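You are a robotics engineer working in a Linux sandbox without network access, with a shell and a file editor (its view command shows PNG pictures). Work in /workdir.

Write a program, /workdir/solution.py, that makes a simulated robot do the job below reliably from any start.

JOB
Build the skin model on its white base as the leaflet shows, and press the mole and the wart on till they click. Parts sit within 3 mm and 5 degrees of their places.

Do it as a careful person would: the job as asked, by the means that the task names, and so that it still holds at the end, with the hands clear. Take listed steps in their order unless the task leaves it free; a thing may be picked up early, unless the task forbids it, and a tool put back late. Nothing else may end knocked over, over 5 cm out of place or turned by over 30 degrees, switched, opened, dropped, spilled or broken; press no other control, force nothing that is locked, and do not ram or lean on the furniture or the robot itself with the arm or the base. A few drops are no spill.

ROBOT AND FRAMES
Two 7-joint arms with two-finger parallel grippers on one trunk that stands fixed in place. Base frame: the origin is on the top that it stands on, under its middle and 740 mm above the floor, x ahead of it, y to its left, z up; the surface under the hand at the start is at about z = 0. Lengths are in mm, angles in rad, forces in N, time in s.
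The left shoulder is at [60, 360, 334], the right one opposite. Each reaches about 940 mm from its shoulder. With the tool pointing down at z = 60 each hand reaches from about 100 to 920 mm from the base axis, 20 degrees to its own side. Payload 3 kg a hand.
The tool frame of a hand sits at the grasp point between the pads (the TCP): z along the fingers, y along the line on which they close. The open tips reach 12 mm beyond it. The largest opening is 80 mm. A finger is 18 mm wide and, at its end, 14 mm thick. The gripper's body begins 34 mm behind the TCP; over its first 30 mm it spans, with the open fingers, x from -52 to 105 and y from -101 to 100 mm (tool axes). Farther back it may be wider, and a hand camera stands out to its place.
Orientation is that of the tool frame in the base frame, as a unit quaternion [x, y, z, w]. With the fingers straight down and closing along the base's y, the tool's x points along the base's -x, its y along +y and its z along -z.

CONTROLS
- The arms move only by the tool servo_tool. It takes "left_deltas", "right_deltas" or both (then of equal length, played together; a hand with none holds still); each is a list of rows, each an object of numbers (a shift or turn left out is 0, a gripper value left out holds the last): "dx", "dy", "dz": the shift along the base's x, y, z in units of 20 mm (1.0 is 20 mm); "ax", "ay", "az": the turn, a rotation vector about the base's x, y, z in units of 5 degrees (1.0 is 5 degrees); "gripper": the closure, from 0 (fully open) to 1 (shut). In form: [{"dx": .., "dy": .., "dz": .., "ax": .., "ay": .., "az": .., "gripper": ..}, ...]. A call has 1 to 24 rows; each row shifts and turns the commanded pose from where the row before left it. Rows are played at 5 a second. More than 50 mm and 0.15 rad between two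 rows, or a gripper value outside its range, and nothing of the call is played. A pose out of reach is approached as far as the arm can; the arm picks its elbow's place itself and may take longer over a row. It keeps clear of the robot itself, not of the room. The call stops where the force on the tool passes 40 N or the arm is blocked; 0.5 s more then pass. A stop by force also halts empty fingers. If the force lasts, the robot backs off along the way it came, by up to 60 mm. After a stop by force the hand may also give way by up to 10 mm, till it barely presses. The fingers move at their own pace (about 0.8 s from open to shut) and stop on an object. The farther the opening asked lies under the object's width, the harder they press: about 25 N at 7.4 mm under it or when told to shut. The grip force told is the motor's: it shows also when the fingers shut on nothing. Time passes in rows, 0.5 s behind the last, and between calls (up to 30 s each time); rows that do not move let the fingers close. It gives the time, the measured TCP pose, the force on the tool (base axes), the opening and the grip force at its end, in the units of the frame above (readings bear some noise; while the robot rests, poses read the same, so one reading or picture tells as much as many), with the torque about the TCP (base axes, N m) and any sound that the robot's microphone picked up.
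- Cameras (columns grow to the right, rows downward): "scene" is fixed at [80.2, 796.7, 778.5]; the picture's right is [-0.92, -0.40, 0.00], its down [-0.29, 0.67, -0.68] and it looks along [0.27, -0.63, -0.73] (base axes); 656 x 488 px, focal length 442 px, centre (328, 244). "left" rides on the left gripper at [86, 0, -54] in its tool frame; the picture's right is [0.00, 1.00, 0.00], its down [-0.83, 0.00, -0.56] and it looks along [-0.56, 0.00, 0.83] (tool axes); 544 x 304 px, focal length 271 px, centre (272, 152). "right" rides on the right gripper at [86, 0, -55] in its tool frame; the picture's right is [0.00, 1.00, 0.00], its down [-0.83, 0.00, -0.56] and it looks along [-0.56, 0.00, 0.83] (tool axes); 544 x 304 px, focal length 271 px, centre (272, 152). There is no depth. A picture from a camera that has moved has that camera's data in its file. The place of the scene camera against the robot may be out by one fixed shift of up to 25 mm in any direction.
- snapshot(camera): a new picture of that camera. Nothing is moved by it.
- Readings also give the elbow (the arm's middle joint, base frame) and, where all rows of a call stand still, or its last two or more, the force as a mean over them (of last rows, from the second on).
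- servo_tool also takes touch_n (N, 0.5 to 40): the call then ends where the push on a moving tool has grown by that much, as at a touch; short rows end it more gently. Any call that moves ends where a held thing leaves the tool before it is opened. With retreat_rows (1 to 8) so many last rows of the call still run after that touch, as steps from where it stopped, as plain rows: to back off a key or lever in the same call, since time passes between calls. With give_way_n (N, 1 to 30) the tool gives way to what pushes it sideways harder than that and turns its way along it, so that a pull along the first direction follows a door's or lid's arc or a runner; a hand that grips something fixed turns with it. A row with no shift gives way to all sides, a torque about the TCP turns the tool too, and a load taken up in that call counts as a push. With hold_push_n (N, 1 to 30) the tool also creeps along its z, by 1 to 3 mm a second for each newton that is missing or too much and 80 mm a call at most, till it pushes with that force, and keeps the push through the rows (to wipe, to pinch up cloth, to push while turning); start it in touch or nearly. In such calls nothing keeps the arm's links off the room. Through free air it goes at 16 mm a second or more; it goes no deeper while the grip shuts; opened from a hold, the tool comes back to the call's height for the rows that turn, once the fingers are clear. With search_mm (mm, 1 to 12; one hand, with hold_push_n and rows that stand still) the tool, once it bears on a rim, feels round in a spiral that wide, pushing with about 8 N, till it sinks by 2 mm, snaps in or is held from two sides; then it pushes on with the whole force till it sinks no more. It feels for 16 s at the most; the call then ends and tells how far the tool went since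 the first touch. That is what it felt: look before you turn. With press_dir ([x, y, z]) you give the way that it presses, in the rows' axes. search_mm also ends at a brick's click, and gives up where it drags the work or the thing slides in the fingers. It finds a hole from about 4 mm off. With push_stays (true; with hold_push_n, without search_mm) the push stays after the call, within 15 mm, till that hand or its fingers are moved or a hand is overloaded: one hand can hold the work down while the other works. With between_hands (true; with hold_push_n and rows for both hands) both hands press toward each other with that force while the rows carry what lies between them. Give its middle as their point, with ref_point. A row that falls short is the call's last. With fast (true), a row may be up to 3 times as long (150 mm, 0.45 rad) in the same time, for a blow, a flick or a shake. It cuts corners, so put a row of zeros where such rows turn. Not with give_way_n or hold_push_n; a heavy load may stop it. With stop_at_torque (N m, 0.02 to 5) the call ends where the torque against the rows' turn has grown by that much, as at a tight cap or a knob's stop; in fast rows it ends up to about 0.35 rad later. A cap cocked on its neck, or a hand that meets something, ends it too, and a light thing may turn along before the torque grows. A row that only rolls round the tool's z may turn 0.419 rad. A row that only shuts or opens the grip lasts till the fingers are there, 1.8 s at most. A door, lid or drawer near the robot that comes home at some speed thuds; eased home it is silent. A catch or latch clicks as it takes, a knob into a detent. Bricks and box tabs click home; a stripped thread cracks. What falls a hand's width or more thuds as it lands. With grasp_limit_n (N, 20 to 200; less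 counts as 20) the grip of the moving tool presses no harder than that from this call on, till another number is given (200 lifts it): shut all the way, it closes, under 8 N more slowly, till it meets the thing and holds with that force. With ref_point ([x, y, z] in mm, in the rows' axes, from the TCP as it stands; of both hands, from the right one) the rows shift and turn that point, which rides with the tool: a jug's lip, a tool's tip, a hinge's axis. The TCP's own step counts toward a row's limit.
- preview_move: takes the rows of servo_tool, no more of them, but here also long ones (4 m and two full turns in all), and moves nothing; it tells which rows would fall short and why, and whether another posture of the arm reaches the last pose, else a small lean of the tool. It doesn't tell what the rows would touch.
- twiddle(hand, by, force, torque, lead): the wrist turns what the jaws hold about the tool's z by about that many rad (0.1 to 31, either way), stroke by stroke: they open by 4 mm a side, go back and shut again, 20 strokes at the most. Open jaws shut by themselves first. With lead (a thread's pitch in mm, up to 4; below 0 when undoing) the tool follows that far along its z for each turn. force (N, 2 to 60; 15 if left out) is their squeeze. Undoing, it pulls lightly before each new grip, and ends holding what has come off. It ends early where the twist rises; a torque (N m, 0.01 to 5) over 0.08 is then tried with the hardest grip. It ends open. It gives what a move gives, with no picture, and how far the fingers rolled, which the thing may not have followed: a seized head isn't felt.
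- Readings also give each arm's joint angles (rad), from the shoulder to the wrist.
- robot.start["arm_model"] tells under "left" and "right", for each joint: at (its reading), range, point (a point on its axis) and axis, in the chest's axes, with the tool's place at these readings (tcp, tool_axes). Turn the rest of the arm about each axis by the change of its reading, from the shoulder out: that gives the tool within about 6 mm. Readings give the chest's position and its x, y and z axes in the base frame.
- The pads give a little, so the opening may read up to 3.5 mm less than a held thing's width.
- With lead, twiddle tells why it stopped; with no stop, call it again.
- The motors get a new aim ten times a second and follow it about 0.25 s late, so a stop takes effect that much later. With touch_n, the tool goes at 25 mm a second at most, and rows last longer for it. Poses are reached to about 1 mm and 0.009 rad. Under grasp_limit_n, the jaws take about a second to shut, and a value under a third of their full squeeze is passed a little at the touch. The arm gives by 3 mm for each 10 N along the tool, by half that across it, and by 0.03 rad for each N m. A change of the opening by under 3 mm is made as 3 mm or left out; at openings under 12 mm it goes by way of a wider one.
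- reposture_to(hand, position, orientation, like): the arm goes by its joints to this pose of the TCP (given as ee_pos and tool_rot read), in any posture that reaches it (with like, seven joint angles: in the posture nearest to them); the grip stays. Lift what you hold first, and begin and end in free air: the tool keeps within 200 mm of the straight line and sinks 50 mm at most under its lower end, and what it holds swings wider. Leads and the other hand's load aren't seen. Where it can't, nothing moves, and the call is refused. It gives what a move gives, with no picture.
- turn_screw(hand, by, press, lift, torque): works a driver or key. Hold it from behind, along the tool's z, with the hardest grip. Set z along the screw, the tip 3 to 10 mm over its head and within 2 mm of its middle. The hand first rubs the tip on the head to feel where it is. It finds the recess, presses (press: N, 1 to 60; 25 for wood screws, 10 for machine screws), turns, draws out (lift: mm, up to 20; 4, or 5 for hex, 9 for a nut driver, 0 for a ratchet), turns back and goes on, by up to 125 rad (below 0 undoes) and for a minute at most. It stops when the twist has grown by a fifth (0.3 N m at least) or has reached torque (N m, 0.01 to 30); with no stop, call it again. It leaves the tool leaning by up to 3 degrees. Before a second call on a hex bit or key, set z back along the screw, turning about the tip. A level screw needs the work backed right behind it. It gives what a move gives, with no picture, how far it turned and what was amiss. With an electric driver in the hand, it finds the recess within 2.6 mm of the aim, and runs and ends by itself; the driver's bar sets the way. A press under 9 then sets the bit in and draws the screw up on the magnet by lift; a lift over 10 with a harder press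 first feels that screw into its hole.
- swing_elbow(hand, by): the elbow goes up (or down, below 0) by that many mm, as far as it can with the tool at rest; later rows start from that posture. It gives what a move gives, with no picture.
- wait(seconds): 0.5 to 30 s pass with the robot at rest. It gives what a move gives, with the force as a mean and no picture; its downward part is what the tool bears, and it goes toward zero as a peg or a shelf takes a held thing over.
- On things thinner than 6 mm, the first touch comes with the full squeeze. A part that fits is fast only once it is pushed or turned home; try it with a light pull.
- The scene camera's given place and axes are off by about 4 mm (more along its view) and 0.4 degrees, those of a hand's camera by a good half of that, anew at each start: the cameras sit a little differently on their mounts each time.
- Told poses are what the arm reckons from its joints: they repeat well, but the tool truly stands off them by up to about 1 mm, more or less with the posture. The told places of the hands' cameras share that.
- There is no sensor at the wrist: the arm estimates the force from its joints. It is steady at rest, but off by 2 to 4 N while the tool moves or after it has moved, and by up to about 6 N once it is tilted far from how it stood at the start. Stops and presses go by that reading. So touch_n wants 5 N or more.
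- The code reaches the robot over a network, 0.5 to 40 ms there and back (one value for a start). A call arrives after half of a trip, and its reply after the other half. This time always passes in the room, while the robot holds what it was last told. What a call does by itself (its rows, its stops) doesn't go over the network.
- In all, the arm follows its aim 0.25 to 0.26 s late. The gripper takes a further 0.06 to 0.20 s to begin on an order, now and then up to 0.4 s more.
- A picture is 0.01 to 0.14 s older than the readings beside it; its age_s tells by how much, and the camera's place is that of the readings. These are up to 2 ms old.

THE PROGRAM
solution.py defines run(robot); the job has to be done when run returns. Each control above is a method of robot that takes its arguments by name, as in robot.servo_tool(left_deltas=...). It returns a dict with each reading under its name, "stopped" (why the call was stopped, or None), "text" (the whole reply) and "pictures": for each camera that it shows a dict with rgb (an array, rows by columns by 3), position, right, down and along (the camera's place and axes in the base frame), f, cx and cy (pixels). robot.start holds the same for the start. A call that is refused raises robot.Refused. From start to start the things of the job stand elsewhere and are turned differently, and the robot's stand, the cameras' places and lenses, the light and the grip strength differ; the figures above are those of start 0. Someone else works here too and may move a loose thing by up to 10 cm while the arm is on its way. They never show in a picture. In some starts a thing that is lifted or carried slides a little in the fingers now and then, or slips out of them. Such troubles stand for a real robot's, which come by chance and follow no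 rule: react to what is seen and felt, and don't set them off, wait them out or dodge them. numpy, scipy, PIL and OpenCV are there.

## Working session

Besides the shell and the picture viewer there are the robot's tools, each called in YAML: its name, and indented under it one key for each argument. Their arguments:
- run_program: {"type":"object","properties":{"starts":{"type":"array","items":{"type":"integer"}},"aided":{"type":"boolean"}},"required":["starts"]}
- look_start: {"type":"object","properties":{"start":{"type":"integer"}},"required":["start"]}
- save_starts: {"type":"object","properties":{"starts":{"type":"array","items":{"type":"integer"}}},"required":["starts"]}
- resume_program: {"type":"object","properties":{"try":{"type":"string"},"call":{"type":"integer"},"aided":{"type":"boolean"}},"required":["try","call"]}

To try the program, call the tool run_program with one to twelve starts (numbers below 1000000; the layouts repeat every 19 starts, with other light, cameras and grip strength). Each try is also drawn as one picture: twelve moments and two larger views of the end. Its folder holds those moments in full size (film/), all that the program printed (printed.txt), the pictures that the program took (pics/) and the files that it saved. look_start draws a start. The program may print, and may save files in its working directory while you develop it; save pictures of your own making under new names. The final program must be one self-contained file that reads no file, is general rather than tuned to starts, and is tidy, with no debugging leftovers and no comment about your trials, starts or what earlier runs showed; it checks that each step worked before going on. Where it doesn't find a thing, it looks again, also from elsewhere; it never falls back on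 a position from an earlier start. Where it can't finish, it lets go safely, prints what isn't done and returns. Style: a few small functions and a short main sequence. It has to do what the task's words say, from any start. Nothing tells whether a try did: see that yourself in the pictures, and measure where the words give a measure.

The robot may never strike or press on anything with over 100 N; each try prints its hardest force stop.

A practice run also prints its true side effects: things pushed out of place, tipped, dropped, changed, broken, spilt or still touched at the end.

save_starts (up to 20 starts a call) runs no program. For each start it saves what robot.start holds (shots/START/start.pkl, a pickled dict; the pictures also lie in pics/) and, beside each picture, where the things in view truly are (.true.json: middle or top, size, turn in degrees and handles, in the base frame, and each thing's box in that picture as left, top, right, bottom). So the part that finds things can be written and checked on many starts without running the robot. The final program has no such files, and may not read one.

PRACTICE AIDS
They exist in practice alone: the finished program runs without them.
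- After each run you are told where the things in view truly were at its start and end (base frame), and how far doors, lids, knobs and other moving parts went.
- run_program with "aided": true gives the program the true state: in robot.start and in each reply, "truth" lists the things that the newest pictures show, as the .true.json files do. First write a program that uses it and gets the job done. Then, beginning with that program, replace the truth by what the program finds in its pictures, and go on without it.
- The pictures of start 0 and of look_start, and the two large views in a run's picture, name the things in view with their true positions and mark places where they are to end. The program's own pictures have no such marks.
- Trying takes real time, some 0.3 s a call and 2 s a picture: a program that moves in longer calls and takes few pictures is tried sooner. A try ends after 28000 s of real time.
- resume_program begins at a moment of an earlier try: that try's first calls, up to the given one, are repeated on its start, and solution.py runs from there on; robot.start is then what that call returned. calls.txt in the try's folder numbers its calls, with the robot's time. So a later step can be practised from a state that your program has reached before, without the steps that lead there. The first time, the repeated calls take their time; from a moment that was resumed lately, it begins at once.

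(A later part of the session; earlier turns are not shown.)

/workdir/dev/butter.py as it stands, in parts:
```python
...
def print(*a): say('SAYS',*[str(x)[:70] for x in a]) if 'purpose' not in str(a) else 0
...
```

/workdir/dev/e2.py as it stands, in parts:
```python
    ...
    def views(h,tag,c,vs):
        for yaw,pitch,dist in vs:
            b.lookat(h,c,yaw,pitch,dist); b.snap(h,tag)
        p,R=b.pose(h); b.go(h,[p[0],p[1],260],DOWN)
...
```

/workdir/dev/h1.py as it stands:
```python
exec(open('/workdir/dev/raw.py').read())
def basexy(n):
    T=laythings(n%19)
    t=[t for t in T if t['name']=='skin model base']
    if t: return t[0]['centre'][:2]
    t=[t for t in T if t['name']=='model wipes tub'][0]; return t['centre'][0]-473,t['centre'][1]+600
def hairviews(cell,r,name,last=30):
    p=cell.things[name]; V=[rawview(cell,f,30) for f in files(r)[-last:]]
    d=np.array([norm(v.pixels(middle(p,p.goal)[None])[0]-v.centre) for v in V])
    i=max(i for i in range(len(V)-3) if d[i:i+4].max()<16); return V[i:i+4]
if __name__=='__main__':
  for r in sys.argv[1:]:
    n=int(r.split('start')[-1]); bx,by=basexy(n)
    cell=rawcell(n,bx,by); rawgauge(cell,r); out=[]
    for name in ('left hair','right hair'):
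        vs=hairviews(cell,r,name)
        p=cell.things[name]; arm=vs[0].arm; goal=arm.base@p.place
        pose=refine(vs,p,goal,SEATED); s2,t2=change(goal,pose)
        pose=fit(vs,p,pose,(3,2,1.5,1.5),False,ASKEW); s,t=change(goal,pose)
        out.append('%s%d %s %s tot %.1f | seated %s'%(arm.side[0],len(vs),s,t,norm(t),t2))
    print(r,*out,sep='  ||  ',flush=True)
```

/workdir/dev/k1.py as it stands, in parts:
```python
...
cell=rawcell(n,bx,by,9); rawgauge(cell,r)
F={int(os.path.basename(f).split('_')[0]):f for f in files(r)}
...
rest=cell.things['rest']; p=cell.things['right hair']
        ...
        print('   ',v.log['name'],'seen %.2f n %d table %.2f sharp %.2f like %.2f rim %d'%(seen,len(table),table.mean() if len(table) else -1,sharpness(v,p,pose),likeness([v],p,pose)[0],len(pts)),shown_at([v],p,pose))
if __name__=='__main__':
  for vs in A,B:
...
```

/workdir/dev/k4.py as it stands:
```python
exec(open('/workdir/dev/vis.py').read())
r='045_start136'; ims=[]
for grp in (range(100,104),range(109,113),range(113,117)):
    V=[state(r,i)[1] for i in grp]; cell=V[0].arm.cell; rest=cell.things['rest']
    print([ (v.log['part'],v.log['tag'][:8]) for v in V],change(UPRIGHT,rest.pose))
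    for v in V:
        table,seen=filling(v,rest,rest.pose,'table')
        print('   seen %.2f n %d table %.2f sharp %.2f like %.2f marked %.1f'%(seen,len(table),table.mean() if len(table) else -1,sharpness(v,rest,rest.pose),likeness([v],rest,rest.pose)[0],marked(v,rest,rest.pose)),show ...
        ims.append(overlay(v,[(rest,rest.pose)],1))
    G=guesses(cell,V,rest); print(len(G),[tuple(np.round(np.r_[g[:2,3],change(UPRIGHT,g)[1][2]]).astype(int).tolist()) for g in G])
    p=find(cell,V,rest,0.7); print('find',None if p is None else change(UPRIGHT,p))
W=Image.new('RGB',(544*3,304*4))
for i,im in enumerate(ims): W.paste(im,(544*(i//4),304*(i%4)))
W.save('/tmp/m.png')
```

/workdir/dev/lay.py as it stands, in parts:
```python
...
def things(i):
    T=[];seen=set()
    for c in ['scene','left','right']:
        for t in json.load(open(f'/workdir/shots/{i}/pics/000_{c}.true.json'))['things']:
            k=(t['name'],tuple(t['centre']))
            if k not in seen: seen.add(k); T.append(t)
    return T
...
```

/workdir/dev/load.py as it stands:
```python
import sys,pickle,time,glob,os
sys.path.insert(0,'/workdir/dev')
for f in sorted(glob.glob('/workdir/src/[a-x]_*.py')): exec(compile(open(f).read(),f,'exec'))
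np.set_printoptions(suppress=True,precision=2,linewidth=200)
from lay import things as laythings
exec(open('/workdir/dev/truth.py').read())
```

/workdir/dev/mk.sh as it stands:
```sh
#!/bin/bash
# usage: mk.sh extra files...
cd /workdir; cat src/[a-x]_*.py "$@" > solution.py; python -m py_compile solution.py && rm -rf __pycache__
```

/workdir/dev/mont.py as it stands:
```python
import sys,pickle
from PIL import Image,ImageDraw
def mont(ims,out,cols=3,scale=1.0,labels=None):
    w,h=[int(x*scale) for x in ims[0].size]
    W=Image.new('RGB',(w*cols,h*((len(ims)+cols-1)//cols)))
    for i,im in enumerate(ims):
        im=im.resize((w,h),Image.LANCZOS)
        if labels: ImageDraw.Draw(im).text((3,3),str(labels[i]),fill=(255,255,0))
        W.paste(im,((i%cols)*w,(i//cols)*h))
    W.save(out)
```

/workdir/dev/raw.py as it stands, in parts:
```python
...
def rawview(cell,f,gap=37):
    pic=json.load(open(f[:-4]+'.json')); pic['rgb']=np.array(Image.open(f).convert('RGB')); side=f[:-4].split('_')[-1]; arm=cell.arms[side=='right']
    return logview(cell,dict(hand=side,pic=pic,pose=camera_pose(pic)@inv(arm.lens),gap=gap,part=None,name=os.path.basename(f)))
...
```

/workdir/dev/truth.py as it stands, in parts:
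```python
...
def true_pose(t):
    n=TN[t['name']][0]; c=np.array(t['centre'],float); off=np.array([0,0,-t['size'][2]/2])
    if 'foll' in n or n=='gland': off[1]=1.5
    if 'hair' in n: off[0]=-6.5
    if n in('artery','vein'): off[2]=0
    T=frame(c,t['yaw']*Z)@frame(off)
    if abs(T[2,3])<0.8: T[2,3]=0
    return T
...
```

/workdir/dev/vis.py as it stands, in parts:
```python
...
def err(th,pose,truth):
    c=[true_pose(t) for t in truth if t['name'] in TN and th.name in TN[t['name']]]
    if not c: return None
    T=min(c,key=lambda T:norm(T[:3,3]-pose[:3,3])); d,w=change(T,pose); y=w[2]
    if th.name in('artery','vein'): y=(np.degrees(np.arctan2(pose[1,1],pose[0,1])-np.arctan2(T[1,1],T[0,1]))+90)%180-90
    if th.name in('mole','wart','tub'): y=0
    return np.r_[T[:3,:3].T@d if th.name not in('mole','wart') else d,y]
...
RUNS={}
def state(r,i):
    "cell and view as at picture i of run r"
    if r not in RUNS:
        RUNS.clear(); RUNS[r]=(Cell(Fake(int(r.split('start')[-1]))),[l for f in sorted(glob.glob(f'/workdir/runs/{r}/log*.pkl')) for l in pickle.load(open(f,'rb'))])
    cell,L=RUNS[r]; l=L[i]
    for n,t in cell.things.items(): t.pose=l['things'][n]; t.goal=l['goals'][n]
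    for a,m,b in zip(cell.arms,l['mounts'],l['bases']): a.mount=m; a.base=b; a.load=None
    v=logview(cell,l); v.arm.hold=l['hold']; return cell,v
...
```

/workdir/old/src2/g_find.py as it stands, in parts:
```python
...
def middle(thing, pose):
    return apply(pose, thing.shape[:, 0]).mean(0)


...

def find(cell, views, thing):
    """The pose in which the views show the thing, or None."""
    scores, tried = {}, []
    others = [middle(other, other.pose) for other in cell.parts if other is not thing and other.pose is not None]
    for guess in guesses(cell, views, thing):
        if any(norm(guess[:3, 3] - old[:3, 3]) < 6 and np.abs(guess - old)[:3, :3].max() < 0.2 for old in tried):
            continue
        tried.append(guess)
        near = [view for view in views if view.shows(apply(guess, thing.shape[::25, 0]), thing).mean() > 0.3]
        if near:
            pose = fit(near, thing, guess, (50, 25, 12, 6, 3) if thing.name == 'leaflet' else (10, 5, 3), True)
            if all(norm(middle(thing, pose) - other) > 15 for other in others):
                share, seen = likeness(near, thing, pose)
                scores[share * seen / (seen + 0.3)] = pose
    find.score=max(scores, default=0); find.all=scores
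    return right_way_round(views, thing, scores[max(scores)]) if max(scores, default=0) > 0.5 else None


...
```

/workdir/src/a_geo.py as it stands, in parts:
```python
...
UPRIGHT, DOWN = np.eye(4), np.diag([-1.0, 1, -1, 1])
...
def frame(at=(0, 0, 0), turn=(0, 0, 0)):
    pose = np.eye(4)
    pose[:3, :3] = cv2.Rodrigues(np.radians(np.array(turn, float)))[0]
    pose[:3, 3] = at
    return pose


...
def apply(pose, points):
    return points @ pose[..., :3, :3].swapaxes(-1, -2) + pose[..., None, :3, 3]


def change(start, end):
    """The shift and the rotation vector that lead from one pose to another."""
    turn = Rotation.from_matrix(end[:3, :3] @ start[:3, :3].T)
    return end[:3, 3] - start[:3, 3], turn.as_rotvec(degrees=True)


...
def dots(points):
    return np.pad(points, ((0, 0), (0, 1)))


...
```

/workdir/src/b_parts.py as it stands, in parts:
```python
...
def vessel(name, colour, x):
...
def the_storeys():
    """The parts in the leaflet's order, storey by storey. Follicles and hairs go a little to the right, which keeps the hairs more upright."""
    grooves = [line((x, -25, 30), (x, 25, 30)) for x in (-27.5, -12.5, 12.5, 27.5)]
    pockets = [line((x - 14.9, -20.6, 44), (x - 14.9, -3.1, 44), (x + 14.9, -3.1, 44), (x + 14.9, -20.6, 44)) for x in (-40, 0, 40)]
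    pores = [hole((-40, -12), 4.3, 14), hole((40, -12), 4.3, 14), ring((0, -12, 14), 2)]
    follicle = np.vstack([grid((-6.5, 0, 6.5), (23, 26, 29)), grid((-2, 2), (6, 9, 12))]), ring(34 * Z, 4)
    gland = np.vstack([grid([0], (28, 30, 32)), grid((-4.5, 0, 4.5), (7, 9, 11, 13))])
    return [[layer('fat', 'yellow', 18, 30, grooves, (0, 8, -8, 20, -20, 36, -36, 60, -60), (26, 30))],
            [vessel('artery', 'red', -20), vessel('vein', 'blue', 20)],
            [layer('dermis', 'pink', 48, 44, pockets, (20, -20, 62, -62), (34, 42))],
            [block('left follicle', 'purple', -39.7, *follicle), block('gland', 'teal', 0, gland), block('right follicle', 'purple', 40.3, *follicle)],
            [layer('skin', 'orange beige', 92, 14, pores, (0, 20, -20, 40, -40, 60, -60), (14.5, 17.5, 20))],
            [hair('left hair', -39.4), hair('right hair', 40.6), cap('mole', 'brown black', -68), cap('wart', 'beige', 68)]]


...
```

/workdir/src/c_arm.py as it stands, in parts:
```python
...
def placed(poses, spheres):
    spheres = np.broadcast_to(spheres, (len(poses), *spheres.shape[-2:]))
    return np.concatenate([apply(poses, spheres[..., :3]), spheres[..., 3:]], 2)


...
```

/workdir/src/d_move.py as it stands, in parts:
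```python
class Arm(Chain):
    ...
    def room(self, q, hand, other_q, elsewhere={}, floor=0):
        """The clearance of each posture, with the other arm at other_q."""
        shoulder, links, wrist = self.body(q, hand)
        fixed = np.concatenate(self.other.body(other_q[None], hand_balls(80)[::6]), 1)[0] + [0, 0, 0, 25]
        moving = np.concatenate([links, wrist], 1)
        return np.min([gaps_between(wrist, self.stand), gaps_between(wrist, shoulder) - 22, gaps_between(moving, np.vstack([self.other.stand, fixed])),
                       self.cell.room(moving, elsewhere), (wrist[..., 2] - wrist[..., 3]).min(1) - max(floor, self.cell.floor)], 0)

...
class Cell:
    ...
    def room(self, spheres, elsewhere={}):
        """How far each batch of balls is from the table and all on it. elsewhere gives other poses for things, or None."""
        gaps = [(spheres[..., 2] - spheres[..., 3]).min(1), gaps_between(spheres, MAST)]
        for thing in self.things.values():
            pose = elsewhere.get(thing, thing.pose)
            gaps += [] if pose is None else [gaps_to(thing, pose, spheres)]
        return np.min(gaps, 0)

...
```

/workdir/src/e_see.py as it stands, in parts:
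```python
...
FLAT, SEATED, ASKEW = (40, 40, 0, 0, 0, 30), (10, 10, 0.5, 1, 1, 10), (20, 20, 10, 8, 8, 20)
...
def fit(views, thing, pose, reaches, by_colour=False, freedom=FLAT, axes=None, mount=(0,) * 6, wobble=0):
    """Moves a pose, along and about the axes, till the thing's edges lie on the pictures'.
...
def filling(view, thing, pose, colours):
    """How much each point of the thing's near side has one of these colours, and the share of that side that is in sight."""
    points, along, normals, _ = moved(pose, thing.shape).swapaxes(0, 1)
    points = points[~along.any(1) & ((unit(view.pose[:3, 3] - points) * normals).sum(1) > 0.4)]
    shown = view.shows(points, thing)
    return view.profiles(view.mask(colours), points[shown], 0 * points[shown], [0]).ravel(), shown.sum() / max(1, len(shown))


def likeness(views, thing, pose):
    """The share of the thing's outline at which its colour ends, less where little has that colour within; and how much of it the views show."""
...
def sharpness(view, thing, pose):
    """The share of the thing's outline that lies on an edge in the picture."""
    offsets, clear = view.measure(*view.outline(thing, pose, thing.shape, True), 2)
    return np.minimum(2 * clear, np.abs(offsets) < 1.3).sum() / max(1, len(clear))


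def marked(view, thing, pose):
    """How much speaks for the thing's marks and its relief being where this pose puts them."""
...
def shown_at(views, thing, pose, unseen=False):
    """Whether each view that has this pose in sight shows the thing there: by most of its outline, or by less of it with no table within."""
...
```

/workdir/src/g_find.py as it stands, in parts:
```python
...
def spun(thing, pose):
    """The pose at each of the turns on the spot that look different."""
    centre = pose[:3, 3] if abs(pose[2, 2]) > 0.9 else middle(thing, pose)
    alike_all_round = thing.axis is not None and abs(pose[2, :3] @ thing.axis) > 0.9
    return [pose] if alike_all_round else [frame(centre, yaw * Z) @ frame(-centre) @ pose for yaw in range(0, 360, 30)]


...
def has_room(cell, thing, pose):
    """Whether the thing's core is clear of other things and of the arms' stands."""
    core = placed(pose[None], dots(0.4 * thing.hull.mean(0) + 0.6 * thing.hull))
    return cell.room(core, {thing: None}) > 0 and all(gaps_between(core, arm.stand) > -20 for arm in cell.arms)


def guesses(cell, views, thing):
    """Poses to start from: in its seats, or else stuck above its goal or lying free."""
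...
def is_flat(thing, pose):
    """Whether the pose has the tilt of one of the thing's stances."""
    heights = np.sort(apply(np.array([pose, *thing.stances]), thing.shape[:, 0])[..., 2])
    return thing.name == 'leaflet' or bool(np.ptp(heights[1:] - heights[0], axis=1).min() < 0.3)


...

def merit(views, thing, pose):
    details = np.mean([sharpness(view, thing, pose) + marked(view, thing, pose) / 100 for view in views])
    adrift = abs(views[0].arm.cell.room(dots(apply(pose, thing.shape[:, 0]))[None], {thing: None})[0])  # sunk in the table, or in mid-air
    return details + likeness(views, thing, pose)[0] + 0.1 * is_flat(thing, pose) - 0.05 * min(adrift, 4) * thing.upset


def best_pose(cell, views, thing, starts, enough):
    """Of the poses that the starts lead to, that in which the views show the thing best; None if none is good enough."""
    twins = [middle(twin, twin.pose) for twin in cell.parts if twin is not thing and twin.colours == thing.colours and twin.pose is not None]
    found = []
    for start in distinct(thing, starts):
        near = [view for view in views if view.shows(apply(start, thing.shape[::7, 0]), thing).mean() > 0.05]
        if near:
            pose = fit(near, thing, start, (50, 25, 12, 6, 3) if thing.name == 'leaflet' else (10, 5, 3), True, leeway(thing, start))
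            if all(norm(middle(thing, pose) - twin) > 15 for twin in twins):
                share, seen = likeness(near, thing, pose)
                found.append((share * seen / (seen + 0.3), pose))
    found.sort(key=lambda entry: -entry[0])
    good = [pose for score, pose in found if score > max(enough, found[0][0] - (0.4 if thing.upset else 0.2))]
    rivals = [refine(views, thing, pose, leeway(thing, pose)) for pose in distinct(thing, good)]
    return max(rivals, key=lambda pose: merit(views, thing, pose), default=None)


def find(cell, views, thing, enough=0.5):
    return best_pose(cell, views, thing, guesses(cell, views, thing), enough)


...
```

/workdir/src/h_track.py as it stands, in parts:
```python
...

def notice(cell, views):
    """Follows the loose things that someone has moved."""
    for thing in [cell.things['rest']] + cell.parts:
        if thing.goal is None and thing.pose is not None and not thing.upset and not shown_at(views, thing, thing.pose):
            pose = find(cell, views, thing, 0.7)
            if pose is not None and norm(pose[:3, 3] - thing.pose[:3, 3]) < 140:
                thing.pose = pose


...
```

View /tmp/m.png

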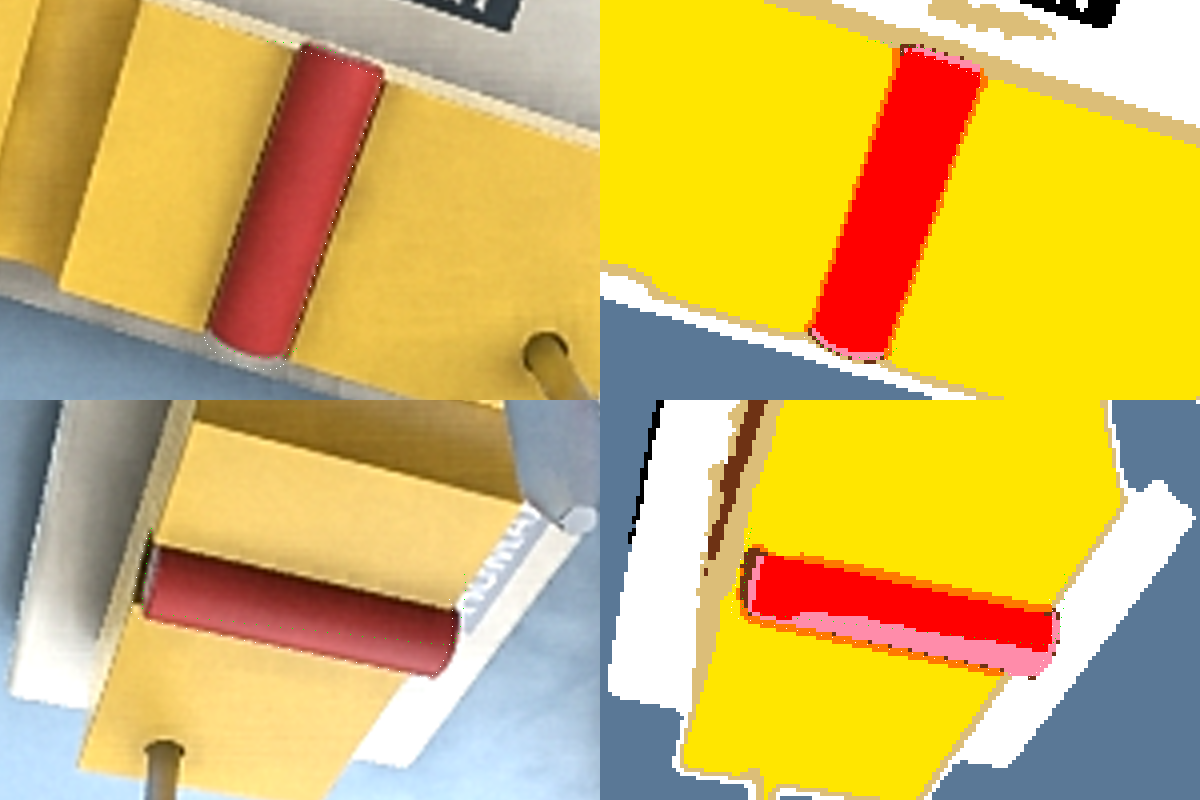

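```bash
cd /workdir && ls -d runs/*/log000.pkl | wc -l; nproc; df -h . | tail -1; cat > dev/k6.py <<'E'
exec(open('/workdir/dev/vis.py').read())
from multiprocessing import Pool
def one(r):
    out=[]
    try: state(r,0)
    except Exception as e: return []
    L=RUNS[r][1]; i=0
    while i<len(L)-1:
        if L[i]['part']=='artery' and L[i]['tag'].startswith('inspect') and L[i+1]['tag'].startswith('inspect') and L[i+1]['part']=='artery':
            V=[state(r,j)[1] for j in (i,i+1)]; cell=V[0].arm.cell; p=cell.things['artery']; tr=[t for t in (L[i]['truth'] or [])+(L[i+1]['truth'] or []) if t['name']=='model artery']
            if tr and norm(np.array(tr[0]['centre'])-p.pose[:3,3])<25:
                starts=spun(p,p.pose) if p.goal is None else [p.pose] + [p.goal @ frame(slide * Y) for slide in p.slides]; e=[]
                for p.colours in ('red','red pink'):
                    pose=best_pose(cell,V,p,starts,0.35)
                    e.append(np.full(5,99.) if pose is None else np.r_[pose[:3,3]-tr[0]['centre'],err(p,pose,tr)[3],shown_at(V,p,pose)])
                out.append((r,i,p.goal is not None,*e))
            i+=1
        i+=1
    return out
R=[f.split('/')[-2] for f in sorted(glob.glob('/workdir/runs/*/log000.pkl'))][-45:]
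with Pool(3) as P: O=sum(P.map(one,R),[])
for g in (False,True):
    A=np.array([o[3:] for o in O if o[2]==g]); print(g,len(A))
    for k in (0,1): print('  med',np.median(A[:,k],0),'p90',np.percentile(np.abs(A[:,k]),90,0),'max',np.abs(A[:,k]).max(0),'shown',A[:,k,4].mean())
for o in O:
    if np.abs(o[3]-o[4]).max()>0.9: print(o)
E
time python3 dev/k6.py
```

```text
36
2
/dev/vda        252G  9.3G   72G  12% /
False 42
  med [ 0.24 -0.09 -0.27  0.14  1.  ] p90 [1.06 0.82 1.14 1.58 1.  ] max [1.36 1.21 1.49 2.19 1.  ] shown 1.0
  med [ 0.19 -0.02  0.03  0.12  1.  ] p90 [0.95 0.79 0.7  0.93 1.  ] max [1.4  1.22 1.08 1.73 1.  ] shown 1.0
True 115
  med [-0.03 -0.02 -0.73  0.01  1.  ] p90 [0.86 1.01 1.52 1.08 1.  ] max [ 5.85  3.01  2.75 10.42  1.  ] shown 0.991304347826087
  med [-0.05 -0.03 -0.34 -0.06  1.  ] p90 [0.8  0.83 1.08 1.   1.  ] max [1.34 1.46 1.81 1.84 1.  ] shown 1.0
('028_start10', 41, False, array([ 0.27, -0.16, -1.  ,  0.28,  1.  ]), array([0.23, 0.18, 0.37, 0.43, 1.  ]))
('028_start10', 48, True, array([ 0.12,  0.2 , -0.45, -0.08,  1.  ]), array([-0.22,  0.41,  0.52, -0.43,  1.  ]))
('029_start12', 52, False, array([ 0.6 ,  0.68, -0.79,  1.64,  1.  ]), array([ 0.7 ,  0.46, -0.54,  0.36,  1.  ]))
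('030_start29', 52, False, array([ 0.75, -0.19, -1.17,  0.81,  1.  ]), array([0.71, 0.11, 0.06, 0.77, 1.  ]))
('030_start30', 38, True, array([-0.95,  0.55, -0.56,  1.06,  1.  ]), array([-1.16,  0.47,  0.43,  1.02,  1.  ]))
('030_start33', 31, False, array([ 0.86, -0.81, -1.15,  2.19,  1.  ]), array([ 0.34, -0.4 , -0.16,  1.73,  1.  ]))
('030_start37', 46, False, array([-0.03,  0.29, -0.73, -0.5 ,  1.  ]), array([ 0.16, -0.  ,  0.4 , -0.65,  1.  ]))
('030_start44', 45, True, array([-0.1 ,  1.21, -1.51,  0.02,  1.  ]), array([ 0.07,  0.34,  0.13, -0.74,  1.  ]))
('031_start9', 60, True, array([-5.85, -0.43, -0.04, -0.65,  1.  ]), array([-0.02, -0.38, -0.04, -0.41,  1.  ]))
('032_start2', 64, False, array([ 0.66, -0.11, -1.49,  1.76,  1.  ]), array([-0.  , -0.57, -0.24,  0.51,  1.  ]))
('032_start2', 73, True, array([-0.05, -0.33, -0.68,  2.71,  0.  ]), array([0.54, 0.15, 0.42, 0.98, 1.  ]))
('032_start2', 84, True, array([-0.91, -2.46, -2.75,  1.53,  1.  ]), array([-0.37,  0.16, -0.2 ,  0.23,  1.  ]))
('032_start2', 86, True, array([ 1.18,  0.3 , -0.99,  0.36,  1.  ]), array([-0.14, -0.04,  0.14,  0.26,  1.  ]))
('032_start2', 92, True, array([ 0.23,  0.25, -0.57, -0.07,  1.  ]), array([ 0.42, -0.35,  0.55,  0.82,  1.  ]))
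('032_start2', 162, True, array([-0.03, -0.68, -1.56, -0.45,  1.  ]), array([ 0.71, -0.74,  0.01, -0.48,  1.  ]))
('035_start0', 31, False, array([ 1.12, -0.44, -0.74,  0.51,  1.  ]), array([ 1.19, -0.1 ,  0.51,  0.69,  1.  ]))
('035_start14', 31, False, array([ 0.91, -0.81, -1.04,  1.93,  1.  ]), array([ 0.27, -0.08,  0.48, -0.8 ,  1.  ]))
('037_start66', 76, True, array([-0.42,  1.21, -1.11,  0.29,  1.  ]), array([-0.55,  0.94, -0.06, -0.06,  1.  ]))
('037_start68', 49, True, array([-0.25, -0.33, -2.27, -0.3 ,  1.  ]), array([-0.05, -0.85, -1.16,  0.84,  1.  ]))
('045_start130', 55, True, array([ 0.6 , -3.01, -1.99, 10.42,  1.  ]), array([-0.24,  0.78, -0.63, -0.31,  1.  ]))
('045_start130', 57, True, array([ 0.28, -0.12, -2.34, -0.61,  1.  ]), array([ 0.03,  0.26, -1.4 , -0.32,  1.  ]))
('045_start130', 68, True, array([ 0.33, -0.04, -2.41,  0.29,  1.  ]), array([-0.04, -0.6 , -0.52, -0.12,  1.  ]))
real	1m32.166s
user	2m52.168s
sys	0m7.070s
```

```bash
cd /workdir && python3 - <<'E'
import re
def sub(f,a,b):
    s=open(f).read(); assert s.count(a)==1,(f,a,s.count(a)); open(f,'w').write(s.replace(a,b))
sub('src/b_parts.py',"vessel('artery', 'red', -20)","vessel('artery', 'red pink', -20)")
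sub('src/g_find.py','''    """Whether the thing's core is clear of other things and of the arms' stands."""
    core = placed(pose[None], dots(0.4 * thing.hull.mean(0) + 0.6 * thing.hull))
    return cell.room(core, {thing: None}) > 0 and''','''    """Whether the thing's core is clear of the arms' stands and of other things, but for those that it carries."""
    core = placed(pose[None], dots(0.4 * thing.hull.mean(0) + 0.6 * thing.hull))
    own = [thing] + [part for part in cell.parts if part.seats and thing.name == 'rest']
    return cell.room(core, dict.fromkeys(own)) > 0 and''')
sub('src/g_find.py','''def merit(views, thing, pose):
    details = np.mean([sharpness(view, thing, pose) + marked(view, thing, pose) / 100 for view in views])
    adrift = abs(views[0].arm.cell.room(dots(apply(pose, thing.shape[:, 0]))[None], {thing: None})[0])  # sunk in the table, or in mid-air
    return details + likeness(views, thing, pose)[0] + 0.1 * is_flat(thing, pose) - 0.05 * min(adrift, 4) * thing.upset
''','''def adrift(cell, thing, pose):
    """How far this pose sinks a fallen thing in the table or leaves it in mid-air. The leaflet holds nothing up: it only has drawings on it."""
    body = dots(apply(pose, thing.shape[:, 0]))[None]
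    return abs(cell.room(body, {thing: None, cell.things['leaflet']: None})[0]) if thing.upset else 0


def merit(cell, views, thing, pose):
    details = np.mean([sharpness(view, thing, pose) + marked(view, thing, pose) / 100 for view in views])
    return details + likeness(views, thing, pose)[0] + 0.1 * is_flat(thing, pose) - 0.05 * min(adrift(cell, thing, pose), 4)
''')
sub('src/g_find.py',"merit(views, thing, pose), default","merit(cell, views, thing, pose), default")
sub('src/g_find.py',"if all(norm(middle(thing, pose) - twin) > 15 for twin in twins):","if adrift(cell, thing, pose) < 7 and all(norm(middle(thing, pose) - twin) > 15 for twin in twins):")
sub('src/h_track.py','''def notice(cell, views):''','''def has_stayed(views, thing):
    """Whether the views show the thing where it was. The rest is so thin that this takes its marks as well."""
    return shown_at(views, thing, thing.pose) and (thing.name != 'rest' or sum(marked(view, thing, thing.pose) for view in views) > 0)


def notice(cell, views):''')
sub('src/h_track.py','''not shown_at(views, thing, thing.pose):
            pose = find(cell, views, thing, 0.7)''','''not has_stayed(views, thing):
            pose = best_pose(cell, views, thing, [thing.pose] + guesses(cell, views, thing), 0.7)''')
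sub('src/g_find.py','''def find(cell, views, thing, enough=0.5):
    return best_pose(cell, views, thing, guesses(cell, views, thing), enough)''','''def find(cell, views, thing):
    return best_pose(cell, views, thing, guesses(cell, views, thing), 0.5)''')
E
grep -n "find(" src/*.py; cat dev/load.py; python3 dev/k4.py | grep -v "^[0-9]" | cut -c1-200
cat > dev/k7.py <<'E'
exec(open('/workdir/dev/k1.py').read().split("if __name__=='__main__'")[0])
good=find(cell,A,p)
rest.pose=rest.pose@frame(turn=180*Z); p.upset=True; p.pose=good
_ad=adrift
for lim in (0,1):
    globals()['adrift']=(lambda *a: _ad(*a)) if lim else (lambda *a: min(_ad(*a),0))
    for vs in (B,C,E):
        pose=find(cell,vs,p); print(lim, None if pose is None else (middle(p,pose),_ad(cell,p,pose)))
p.upset=False
notice(cell,A); print(change(UPRIGHT,rest.pose))
E
python3 dev/k7.py
```

```text
src/g_find.py:147:def find(cell, views, thing):
src/h_track.py:18:            thing.pose = find(cell, views, thing) if thing.pose is None else thing.pose
src/h_track.py:92:            pose = find(cell, views, part)
import sys,pickle,time,glob,os
sys.path.insert(0,'/workdir/dev')
for f in sorted(glob.glob('/workdir/src/[a-x]_*.py')): exec(compile(open(f).read(),f,'exec'))
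np.set_printoptions(suppress=True,precision=2,linewidth=200)
from lay import things as laythings
exec(open('/workdir/dev/truth.py').read())
[('left hair', 'inspect '), ('left hair', 'inspect '), ('left hair', 'inspect '), ('left hair', 'inspect ')] (array([ 480.89, -287.97,    0.  ]), array([ -0.  ,  -0.  , -92.98]))
   seen 0.97 n 68 table 0.23 sharp 0.62 like 0.54 marked 58.8 False
   seen 0.70 n 42 table 0.05 sharp 0.53 like 0.90 marked 37.1 True
   seen 0.98 n 49 table 0.00 sharp 0.55 like 0.89 marked 34.9 True
   seen 0.64 n 32 table 0.00 sharp 0.54 like 0.92 marked 38.3 True
leaflet [659.14 -11.83   0.  ]
tub [ 746.94 -550.2    -0.  ]
rest [ 479.81 -286.68    0.  ]
0 (array([  20.12, -254.44,   68.13]), np.float64(53.48278261636469))
0 None
0 (array([ 491.76, -439.94,    3.2 ]), np.float64(0.06991992752394927))
1 None
1 None
1 (array([ 491.76, -439.94,    3.2 ]), np.float64(0.06991992752394927))
(array([ 479.19, -287.52,   -0.  ]), array([ -0.  ,  -0.  , -92.47]))Traceback (most recent call last):
  File "/workdir/dev/k4.py", line 11, in <module>
    p=find(cell,V,rest,0.7); print('find',None if p is None else change(UPRIGHT,p))
TypeError: find() takes 3 positional arguments but 4 were given
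```

```bash
cd /workdir && cat > dev/k8.py <<'E'
exec(open('/workdir/dev/k1.py').read().split("if __name__=='__main__'")[0])
p.upset=True
for ids in ((625,629,631,634),(815,817,820,824)):
    E=[rawview(cell,F[i],15) for i in ids]
    M=[np.eye(3)-np.outer(v.told[:3,2],v.told[:3,2]) for v in E]
    c=np.linalg.solve(sum(M),sum(m@v.told[:3,3] for m,v in zip(M,E))); print(c)
    st=[q for s in p.stances for q in spun(p,frame(c,(2,2,0))@frame(-middle(p,s))@s)]
    for s in st[::3]:
        q=fit(E,p,s,(10,5,3),True,ASKEW); l=likeness(E,p,q)
        if l[0]>.4: print(middle(p,q),np.round(l,2),round(adrift(cell,p,q),1))
    print(best_pose(cell,E,p,st,.35))
E
python3 dev/k8.py
cat > dev/k9.py <<'E'
# replay notice over the logged runs, carrying the rest's pose along
exec(open('/workdir/dev/vis.py').read())
from multiprocessing import Pool
from itertools import groupby
def one(r):
    state(r,0); L=RUNS[r][1]; out=[]; pose=None; T=None
    for k,g in groupby(range(len(L)),lambda i:(L[i]['part'],L[i]['tag'],L[i]['hand'])):
        g=list(g)[:4]
        for i in g:
            for t in L[i]['truth'] or []:
                if t['name']=='model parts rest': T=t
        if not k[1].startswith('inspect') or T is None: continue
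        V=[state(r,j)[1] for j in g]; cell=V[0].arm.cell; rest=cell.things['rest']; old=rest.pose
        rest.pose=old if pose is None else pose
        if rest.pose is None: continue
        if not has_stayed(V,rest):
            q=best_pose(cell,V,rest,[rest.pose]+guesses(cell,V,rest),.7)
            if q is not None and norm(q[:3,3]-rest.pose[:3,3])<140: rest.pose=q
        pose=rest.pose; e=err(rest,pose,[T]); p=cell.things[k[0]]
        out.append((r,g[0],k[0],bool(p.seats and p.goal is None),e))
    return out
R=[f.split('/')[-2] for f in sorted(glob.glob('/workdir/runs/*/log000.pkl'))][-24:]
with Pool(2) as P: O=sum(P.map(one,R),[])
print(len(O))
for o in O:
    if np.abs(o[4]).max()>(2.5 if o[3] else 6): print(o)
E
time python3 dev/k9.py
```

```text
leaflet [659.14 -11.83   0.  ]
tub [ 746.94 -550.2    -0.  ]
rest [ 479.81 -286.68    0.  ]
[571.83 -95.56  23.95]
[ 573.01 -110.53   23.73] [0.68 1.89] 19.8
[573.41 -94.96  25.37] [0.6 2.2] 21.4
[ 572.03 -115.97   24.55] [0.84 1.78] 19.7
[576.1  -96.    29.82] [0.9  0.87] 18.8
[572.29 -96.68  23.95] [0.86 1.64] 19.0
None
[572.17 -96.2   24.32]
[ 573.24 -107.91   23.99] [0.55 1.96] 20.1
[567.74 -97.32  23.18] [0.46 3.5 ] 14.8
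[573.25 -94.56  23.58] [0.92 1.87] 20.1
[ 571.53 -111.94   22.19] [0.78 1.58] 17.4
None
829
('030_start34', 45, 'vein', True, array([-2.94, -2.69,  0.  ,  3.15]))
('030_start34', 52, 'vein', False, array([8.42, 4.59, 0.  , 1.06]))
('030_start34', 54, 'artery', False, array([8.42, 4.59, 0.  , 1.06]))
('030_start34', 56, 'dermis', False, array([8.42, 4.59, 0.  , 1.06]))
('030_start34', 63, 'dermis', False, array([8.42, 4.59, 0.  , 1.06]))
('030_start34', 65, 'left follicle', False, array([8.42, 4.59, 0.  , 1.06]))
('030_start34', 72, 'left follicle', False, array([8.42, 4.59, 0.  , 1.06]))
('030_start34', 74, 'gland', False, array([8.42, 4.59, 0.  , 1.06]))
('030_start34', 81, 'gland', False, array([8.42, 4.59, 0.  , 1.06]))
('030_start34', 83, 'right follicle', False, array([8.42, 4.59, 0.  , 1.06]))
('030_start34', 90, 'right follicle', False, array([8.42, 4.59, 0.  , 1.06]))
('030_start34', 92, 'left follicle', False, array([8.42, 4.59, 0.  , 1.06]))
('030_start34', 94, 'gland', False, array([8.42, 4.59, 0.  , 1.06]))
('030_start34', 96, 'skin', False, array([8.42, 4.59, 0.  , 1.06]))
('030_start34', 103, 'skin', False, array([8.42, 4.59, 0.  , 1.06]))
('030_start36', 108, 'left follicle', False, array([6.51, 1.61, 0.  , 0.33]))
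('030_start36', 110, 'gland', False, array([6.51, 1.61, 0.  , 0.33]))
('030_start36', 112, 'skin', False, array([6.51, 1.61, 0.  , 0.33]))
('030_start36', 119, 'skin', False, array([6.51, 1.61, 0.  , 0.33]))
('030_start36', 123, 'skin', False, array([6.51, 1.61, 0.  , 0.33]))
('030_start36', 128, 'skin', False, array([6.51, 1.61, 0.  , 0.33]))
('030_start36', 135, 'skin', False, array([6.51, 1.61, 0.  , 0.33]))
('031_start17', 107, 'artery', True, array([2.63, 0.99, 0.  , 0.63]))
('031_start17', 147, 'vein', False, array([ 1.56, -6.99,  0.  , -3.65]))
('031_start17', 151, 'vein', False, array([ 1.56, -6.99,  0.  , -3.65]))
('031_start17', 158, 'vein', False, array([ 1.56, -6.99,  0.  , -3.65]))
('031_start17', 167, 'vein', False, array([ 1.56, -6.99,  0.  , -3.65]))
('031_start17', 169, 'artery', False, array([ 1.56, -6.99,  0.  , -3.65]))
('031_start17', 421, 'mole', False, array([15.33, -3.42,  0.  ,  0.43]))
('031_start17', 430, 'mole', False, array([15.33, -3.42,  0.  ,  0.43]))
('031_start2', 205, 'skin', False, array([9.42, 7.33, 0.  , 0.14]))
('031_start2', 218, 'skin', False, array([9.42, 7.33, 0.  , 0.14]))
('031_start2', 271, 'left hair', False, array([ 3.57,  7.33,  0.  , -0.91]))
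('031_start34', 346, 'left hair', True, array([-5.34,  1.41,  0.  ,  0.38]))
('031_start34', 364, 'left hair', True, array([-23.36,  -1.33,   0.  ,  -7.62]))
('031_start7', 90, 'vein', True, array([0.63, 6.08, 0.  , 7.96]))
('031_start7', 99, 'vein', False, array([0.63, 6.08, 0.  , 7.96]))
('031_start7', 101, 'artery', False, array([0.63, 6.08, 0.  , 7.96]))
('031_start7', 103, 'dermis', False, array([0.63, 6.08, 0.  , 7.96]))
('031_start7', 110, 'dermis', False, array([0.63, 6.08, 0.  , 7.96]))
('031_start7', 119, 'dermis', False, array([0.63, 6.08, 0.  , 7.96]))
('031_start7', 128, 'dermis', False, array([0.63, 6.08, 0.  , 7.96]))
('031_start7', 177, 'gland', False, array([ 2.83, -6.8 ,  0.  , -3.92]))
('031_start7', 186, 'gland', False, array([ 2.83, -6.8 ,  0.  , -3.92]))
('031_start9', 42, 'artery', True, array([ 4.57, -0.66,  0.  , -1.29]))
('031_start9', 49, 'artery', True, array([7.68, 0.18, 0.  , 0.71]))
('031_start9', 58, 'artery', False, array([7.68, 0.18, 0.  , 0.71]))
('031_start9', 67, 'artery', False, array([7.68, 0.18, 0.  , 0.71]))
('031_start9', 152, 'left follicle', False, array([ 32.27, -18.64,   0.  ,  -1.68]))
('031_start9', 161, 'left follicle', False, array([ 32.27, -18.64,   0.  ,  -1.68]))
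('031_start9', 170, 'left follicle', False, array([ 32.27, -18.64,   0.  ,  -1.68]))
('031_start9', 172, 'gland', False, array([ 32.27, -18.64,   0.  ,  -1.68]))
('031_start9', 177, 'gland', False, array([ 32.27, -18.64,   0.  ,  -1.68]))
('031_start9', 182, 'gland', False, array([ 32.27, -18.64,   0.  ,  -1.68]))
('031_start9', 187, 'gland', False, array([ 32.27, -18.64,   0.  ,  -1.68]))
('031_start9', 196, 'gland', False, array([ 32.27, -18.64,   0.  ,  -1.68]))
('031_start9', 205, 'gland', False, array([ 32.27, -18.64,   0.  ,  -1.68]))
('031_start9', 216, 'gland', False, array([ 32.27, -18.64,   0.  ,  -1.68]))
('031_start9', 223, 'gland', False, array([ 32.27, -18.64,   0.  ,  -1.68]))
('031_start9', 232, 'gland', False, array([ 32.27, -18.64,   0.  ,  -1.68]))
('031_start9', 243, 'gland', False, array([ 32.27, -18.64,   0.  ,  -1.68]))
('031_start9', 252, 'gland', False, array([ 32.27, -18.64,   0.  ,  -1.68]))
('031_start9', 261, 'gland', False, array([ 32.27, -18.64,   0.  ,  -1.68]))
('031_start9', 270, 'gland', False, array([ 32.27, -18.64,   0.  ,  -1.68]))
('031_start9', 272, 'right follicle', False, array([ 32.27, -18.64,   0.  ,  -1.68]))
('031_start9', 281, 'right follicle', False, array([ 32.27, -18.64,   0.  ,  -1.68]))
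('031_start9', 290, 'right follicle', False, array([ 32.27, -18.64,   0.  ,  -1.68]))
('031_start9', 299, 'right follicle', False, array([ 32.27, -18.64,   0.  ,  -1.68]))
('031_start9', 301, 'left follicle', False, array([ 32.27, -18.64,   0.  ,  -1.68]))
('031_start9', 303, 'gland', False, array([ 32.27, -18.64,   0.  ,  -1.68]))
('031_start9', 305, 'skin', False, array([ 32.27, -18.64,   0.  ,  -1.68]))
('031_start9', 314, 'skin', False, array([ 32.27, -18.64,   0.  ,  -1.68]))
('031_start9', 354, 'left hair', True, array([ 3.9 , -3.61,  0.  ,  0.45]))
('031_start9', 455, 'wart', False, array([ 51.32, -60.93,   0.  , -89.84]))
('031_start9', 464, 'wart', False, array([ 51.32, -60.93,   0.  , -89.84]))
('031_start9', 473, 'wart', False, array([ 51.32, -60.93,   0.  , -89.84]))
('032_start13', 80, 'vein', False, array([7.69, 4.28, 0.  , 0.13]))
('032_start13', 82, 'artery', False, array([7.69, 4.28, 0.  , 0.13]))
('032_start13', 84, 'dermis', False, array([7.69, 4.28, 0.  , 0.13]))
('032_start13', 93, 'dermis', False, array([-16.76,  -8.66,   0.  ,   2.13]))
('032_start13', 97, 'artery', False, array([-16.76,  -8.66,   0.  ,   2.13]))
('032_start13', 99, 'vein', False, array([-16.76,  -8.66,   0.  ,   2.13]))
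('032_start2', 84, 'artery', False, array([ 10.25,  21.61,   0.  , -12.61]))
('032_start2', 90, 'artery', False, array([ 10.26,  20.61,   0.  , -12.61]))
('032_start2', 99, 'artery', False, array([ 10.26,  20.61,   0.  , -12.61]))
('032_start2', 101, 'vein', True, array([ 10.26,  20.61,   0.  , -12.61]))
('032_start2', 110, 'vein', False, array([ 10.26,  20.61,   0.  , -12.61]))
('032_start2', 119, 'vein', False, array([ 10.26,  20.61,   0.  , -12.61]))
('032_start2', 121, 'artery', False, array([ 10.26,  20.61,   0.  , -12.61]))
('032_start2', 123, 'dermis', False, array([ 10.26,  20.61,   0.  , -12.61]))
('032_start2', 132, 'dermis', False, array([ 10.26,  20.61,   0.  , -12.61]))
('032_start2', 136, 'artery', False, array([ 10.26,  20.61,   0.  , -12.61]))
('032_start2', 140, 'vein', False, array([ 10.26,  20.61,   0.  , -12.61]))
('035_start12', 38, 'artery', False, array([ 6.45,  1.93,  0.  , -0.04]))
('035_start14', 38, 'artery', False, array([ 6.72,  0.79,  0.  , -0.01]))
('035_start14', 42, 'vein', True, array([ 6.72,  0.79,  0.  , -0.01]))
('035_start14', 49, 'vein', False, array([ 6.72,  0.79,  0.  , -0.01]))
('035_start14', 51, 'vein', False, array([ 6.72,  0.79,  0.  , -0.01]))
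('035_start14', 53, 'artery', False, array([ 6.72,  0.79,  0.  , -0.01]))
('037_start68', 122, 'left hair', True, array([ 3.69, -0.23,  0.  , -0.35]))
('037_start68', 131, 'left hair', False, array([ 7.69, -2.38,  0.  , -0.07]))
real	3m16.480s
user	5m53.392s
sys	0m12.701s
```

```bash
cd /workdir && cat > dev/k9.py <<'E'
# replay notice over the logged runs, carrying the rest's pose along
exec(open('/workdir/dev/vis.py').read())
from multiprocessing import Pool
from itertools import groupby
def one(r):
    state(r,0); L=RUNS[r][1]; out=[]; T=None
    for k,g in groupby(range(len(L)),lambda i:(L[i]['part'],L[i]['tag'],L[i]['hand'])):
        g=list(g)[:4]; T=None
        for i in g:
            for t in L[i]['truth'] or []:
                if t['name']=='model parts rest': T=t
        if not k[1].startswith('inspect') or T is None: continue
        V=[state(r,j)[1] for j in g]; cell=V[0].arm.cell; rest=cell.things['rest']; old=rest.pose
        rest.pose=frame((.7,-.7,0))@true_pose(T); p=cell.things[k[0]]
        q=best_pose(cell,V,rest,[rest.pose]+guesses(cell,V,rest),.7)
        st=lambda P:[(filling(v,rest,P,'table')[1],np.mean(np.r_[0,filling(v,rest,P,'table')[0]]),sharpness(v,rest,P),likeness([v],rest,P)[0],marked(v,rest,P),norm(v.pose[:3,3]-P[:3,3])) for v in V]
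        out.append(dict(r=r,i=g[0],part=k[0],close=bool(p.seats and norm(p.pose[:2,3]-rest.pose[:2,3])<90),e=None if q is None else err(rest,q,[T]),shown=shown_at(V,rest,rest.pose),old=np.array(st(rest.pose)),new=None if q is None else np.array(st(q))))
    return out
R=[f.split('/')[-2] for f in sorted(glob.glob('/workdir/runs/*/log000.pkl'))][-24:]
with Pool(2) as P: O=sum(P.map(one,R),[])
pickle.dump(O,open('/tmp/k9.pkl','wb'))
print(len(O),sum(o['close'] for o in O),sum(o['close'] and o['e'] is None for o in O))
for o in O:
    if o['e'] is not None and np.abs(o['e']).max()>(2.5 if o['close'] else 6) and norm(o['e'][:2])<140: print(o['r'],o['i'],o['part'],o['close'],o['shown'],o['e'],'seen',o['old'][:,0],'d',o['old'][:,5].min().round())
E
time python3 dev/k9.py
```

```text
637 114 17
030_start29 79 dermis False True [6.41 0.04 0.   0.13] seen [0.98 0.77] d 492.0
030_start34 52 vein False True [8.42 4.59 0.   1.06] seen [0.   0.98] d 333.0
030_start36 146 left hair False True [ 6.08  1.36  0.   -0.35] seen [0.   0.   0.93 0.3 ] d 380.0
031_start2 205 skin False False [9.42 7.33 0.   0.13] seen [0.   0.   1.   0.85] d 337.0
031_start7 177 gland False False [ 2.81 -6.84  0.   -3.91] seen [0.78 0.55] d 444.0
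031_start9 334 left hair False True [ 6.7  -0.75  0.    0.9 ] seen [0.79 0.5  0.   0.  ] d 343.0
031_start9 455 wart False False [ 51.32 -60.93   0.   -89.84] seen [0.  0.5 0.8 0. ] d 183.0
035_start14 38 artery False True [ 6.71  0.79  0.   -0.01] seen [0.66 0.05 0.06 0.32] d 458.0
real	4m9.171s
user	7m27.696s
sys	0m10.220s
```

```bash
cd /workdir && bash dev/mk.sh && cp solution.py old/solution_v15.py && rm -rf old/src15 && cp -r src old/src15 && wc -l solution.py && diff old/solution_v14.py solution.py; grep -n -i "truth\|pickle\|open(" solution.py
```

```text
1444 solution.py
259c259
<             [vessel('artery', 'red', -20), vessel('vein', 'blue', 20)],
---
>             [vessel('artery', 'red pink', -20), vessel('vein', 'blue', 20)],
1023c1023
<     """Whether the thing's core is clear of other things and of the arms' stands."""
---
>     """Whether the thing's core is clear of the arms' stands and of other things, but for those that it carries."""
1025c1025,1026
<     return cell.room(core, {thing: None}) > 0 and all(gaps_between(core, arm.stand) > -20 for arm in cell.arms)
---
>     own = [thing] + [part for part in cell.parts if part.seats and thing.name == 'rest']
>     return cell.room(core, dict.fromkeys(own)) > 0 and all(gaps_between(core, arm.stand) > -20 for arm in cell.arms)
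1062c1063,1069
< def merit(views, thing, pose):
---
> def adrift(cell, thing, pose):
>     """How far this pose sinks a fallen thing in the table or leaves it in mid-air. The leaflet holds nothing up: it only has drawings on it."""
>     body = dots(apply(pose, thing.shape[:, 0]))[None]
>     return abs(cell.room(body, {thing: None, cell.things['leaflet']: None})[0]) if thing.upset else 0
> 
> 
> def merit(cell, views, thing, pose):
1064,1065c1071
<     adrift = abs(views[0].arm.cell.room(dots(apply(pose, thing.shape[:, 0]))[None], {thing: None})[0])  # sunk in the table, or in mid-air
<     return details + likeness(views, thing, pose)[0] + 0.1 * is_flat(thing, pose) - 0.05 * min(adrift, 4) * thing.upset
---
>     return details + likeness(views, thing, pose)[0] + 0.1 * is_flat(thing, pose) - 0.05 * min(adrift(cell, thing, pose), 4)
1076c1082
<             if all(norm(middle(thing, pose) - twin) > 15 for twin in twins):
---
>             if adrift(cell, thing, pose) < 7 and all(norm(middle(thing, pose) - twin) > 15 for twin in twins):
1082c1088
<     return max(rivals, key=lambda pose: merit(views, thing, pose), default=None)
---
>     return max(rivals, key=lambda pose: merit(cell, views, thing, pose), default=None)
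1085,1086c1091,1092
< def find(cell, views, thing, enough=0.5):
<     return best_pose(cell, views, thing, guesses(cell, views, thing), enough)
---
> def find(cell, views, thing):
>     return best_pose(cell, views, thing, guesses(cell, views, thing), 0.5)
1146a1153,1157
> def has_stayed(views, thing):
>     """Whether the views show the thing where it was. The rest is so thin that this takes its marks as well."""
>     return shown_at(views, thing, thing.pose) and (thing.name != 'rest' or sum(marked(view, thing, thing.pose) for view in views) > 0)
> 
> 
1150,1151c1161,1162
<         if thing.goal is None and thing.pose is not None and not thing.upset and not shown_at(views, thing, thing.pose):
<             pose = find(cell, views, thing, 0.7)
---
>         if thing.goal is None and thing.pose is not None and not thing.upset and not has_stayed(views, thing):
>             pose = best_pose(cell, views, thing, [thing.pose] + guesses(cell, views, thing), 0.7)
```

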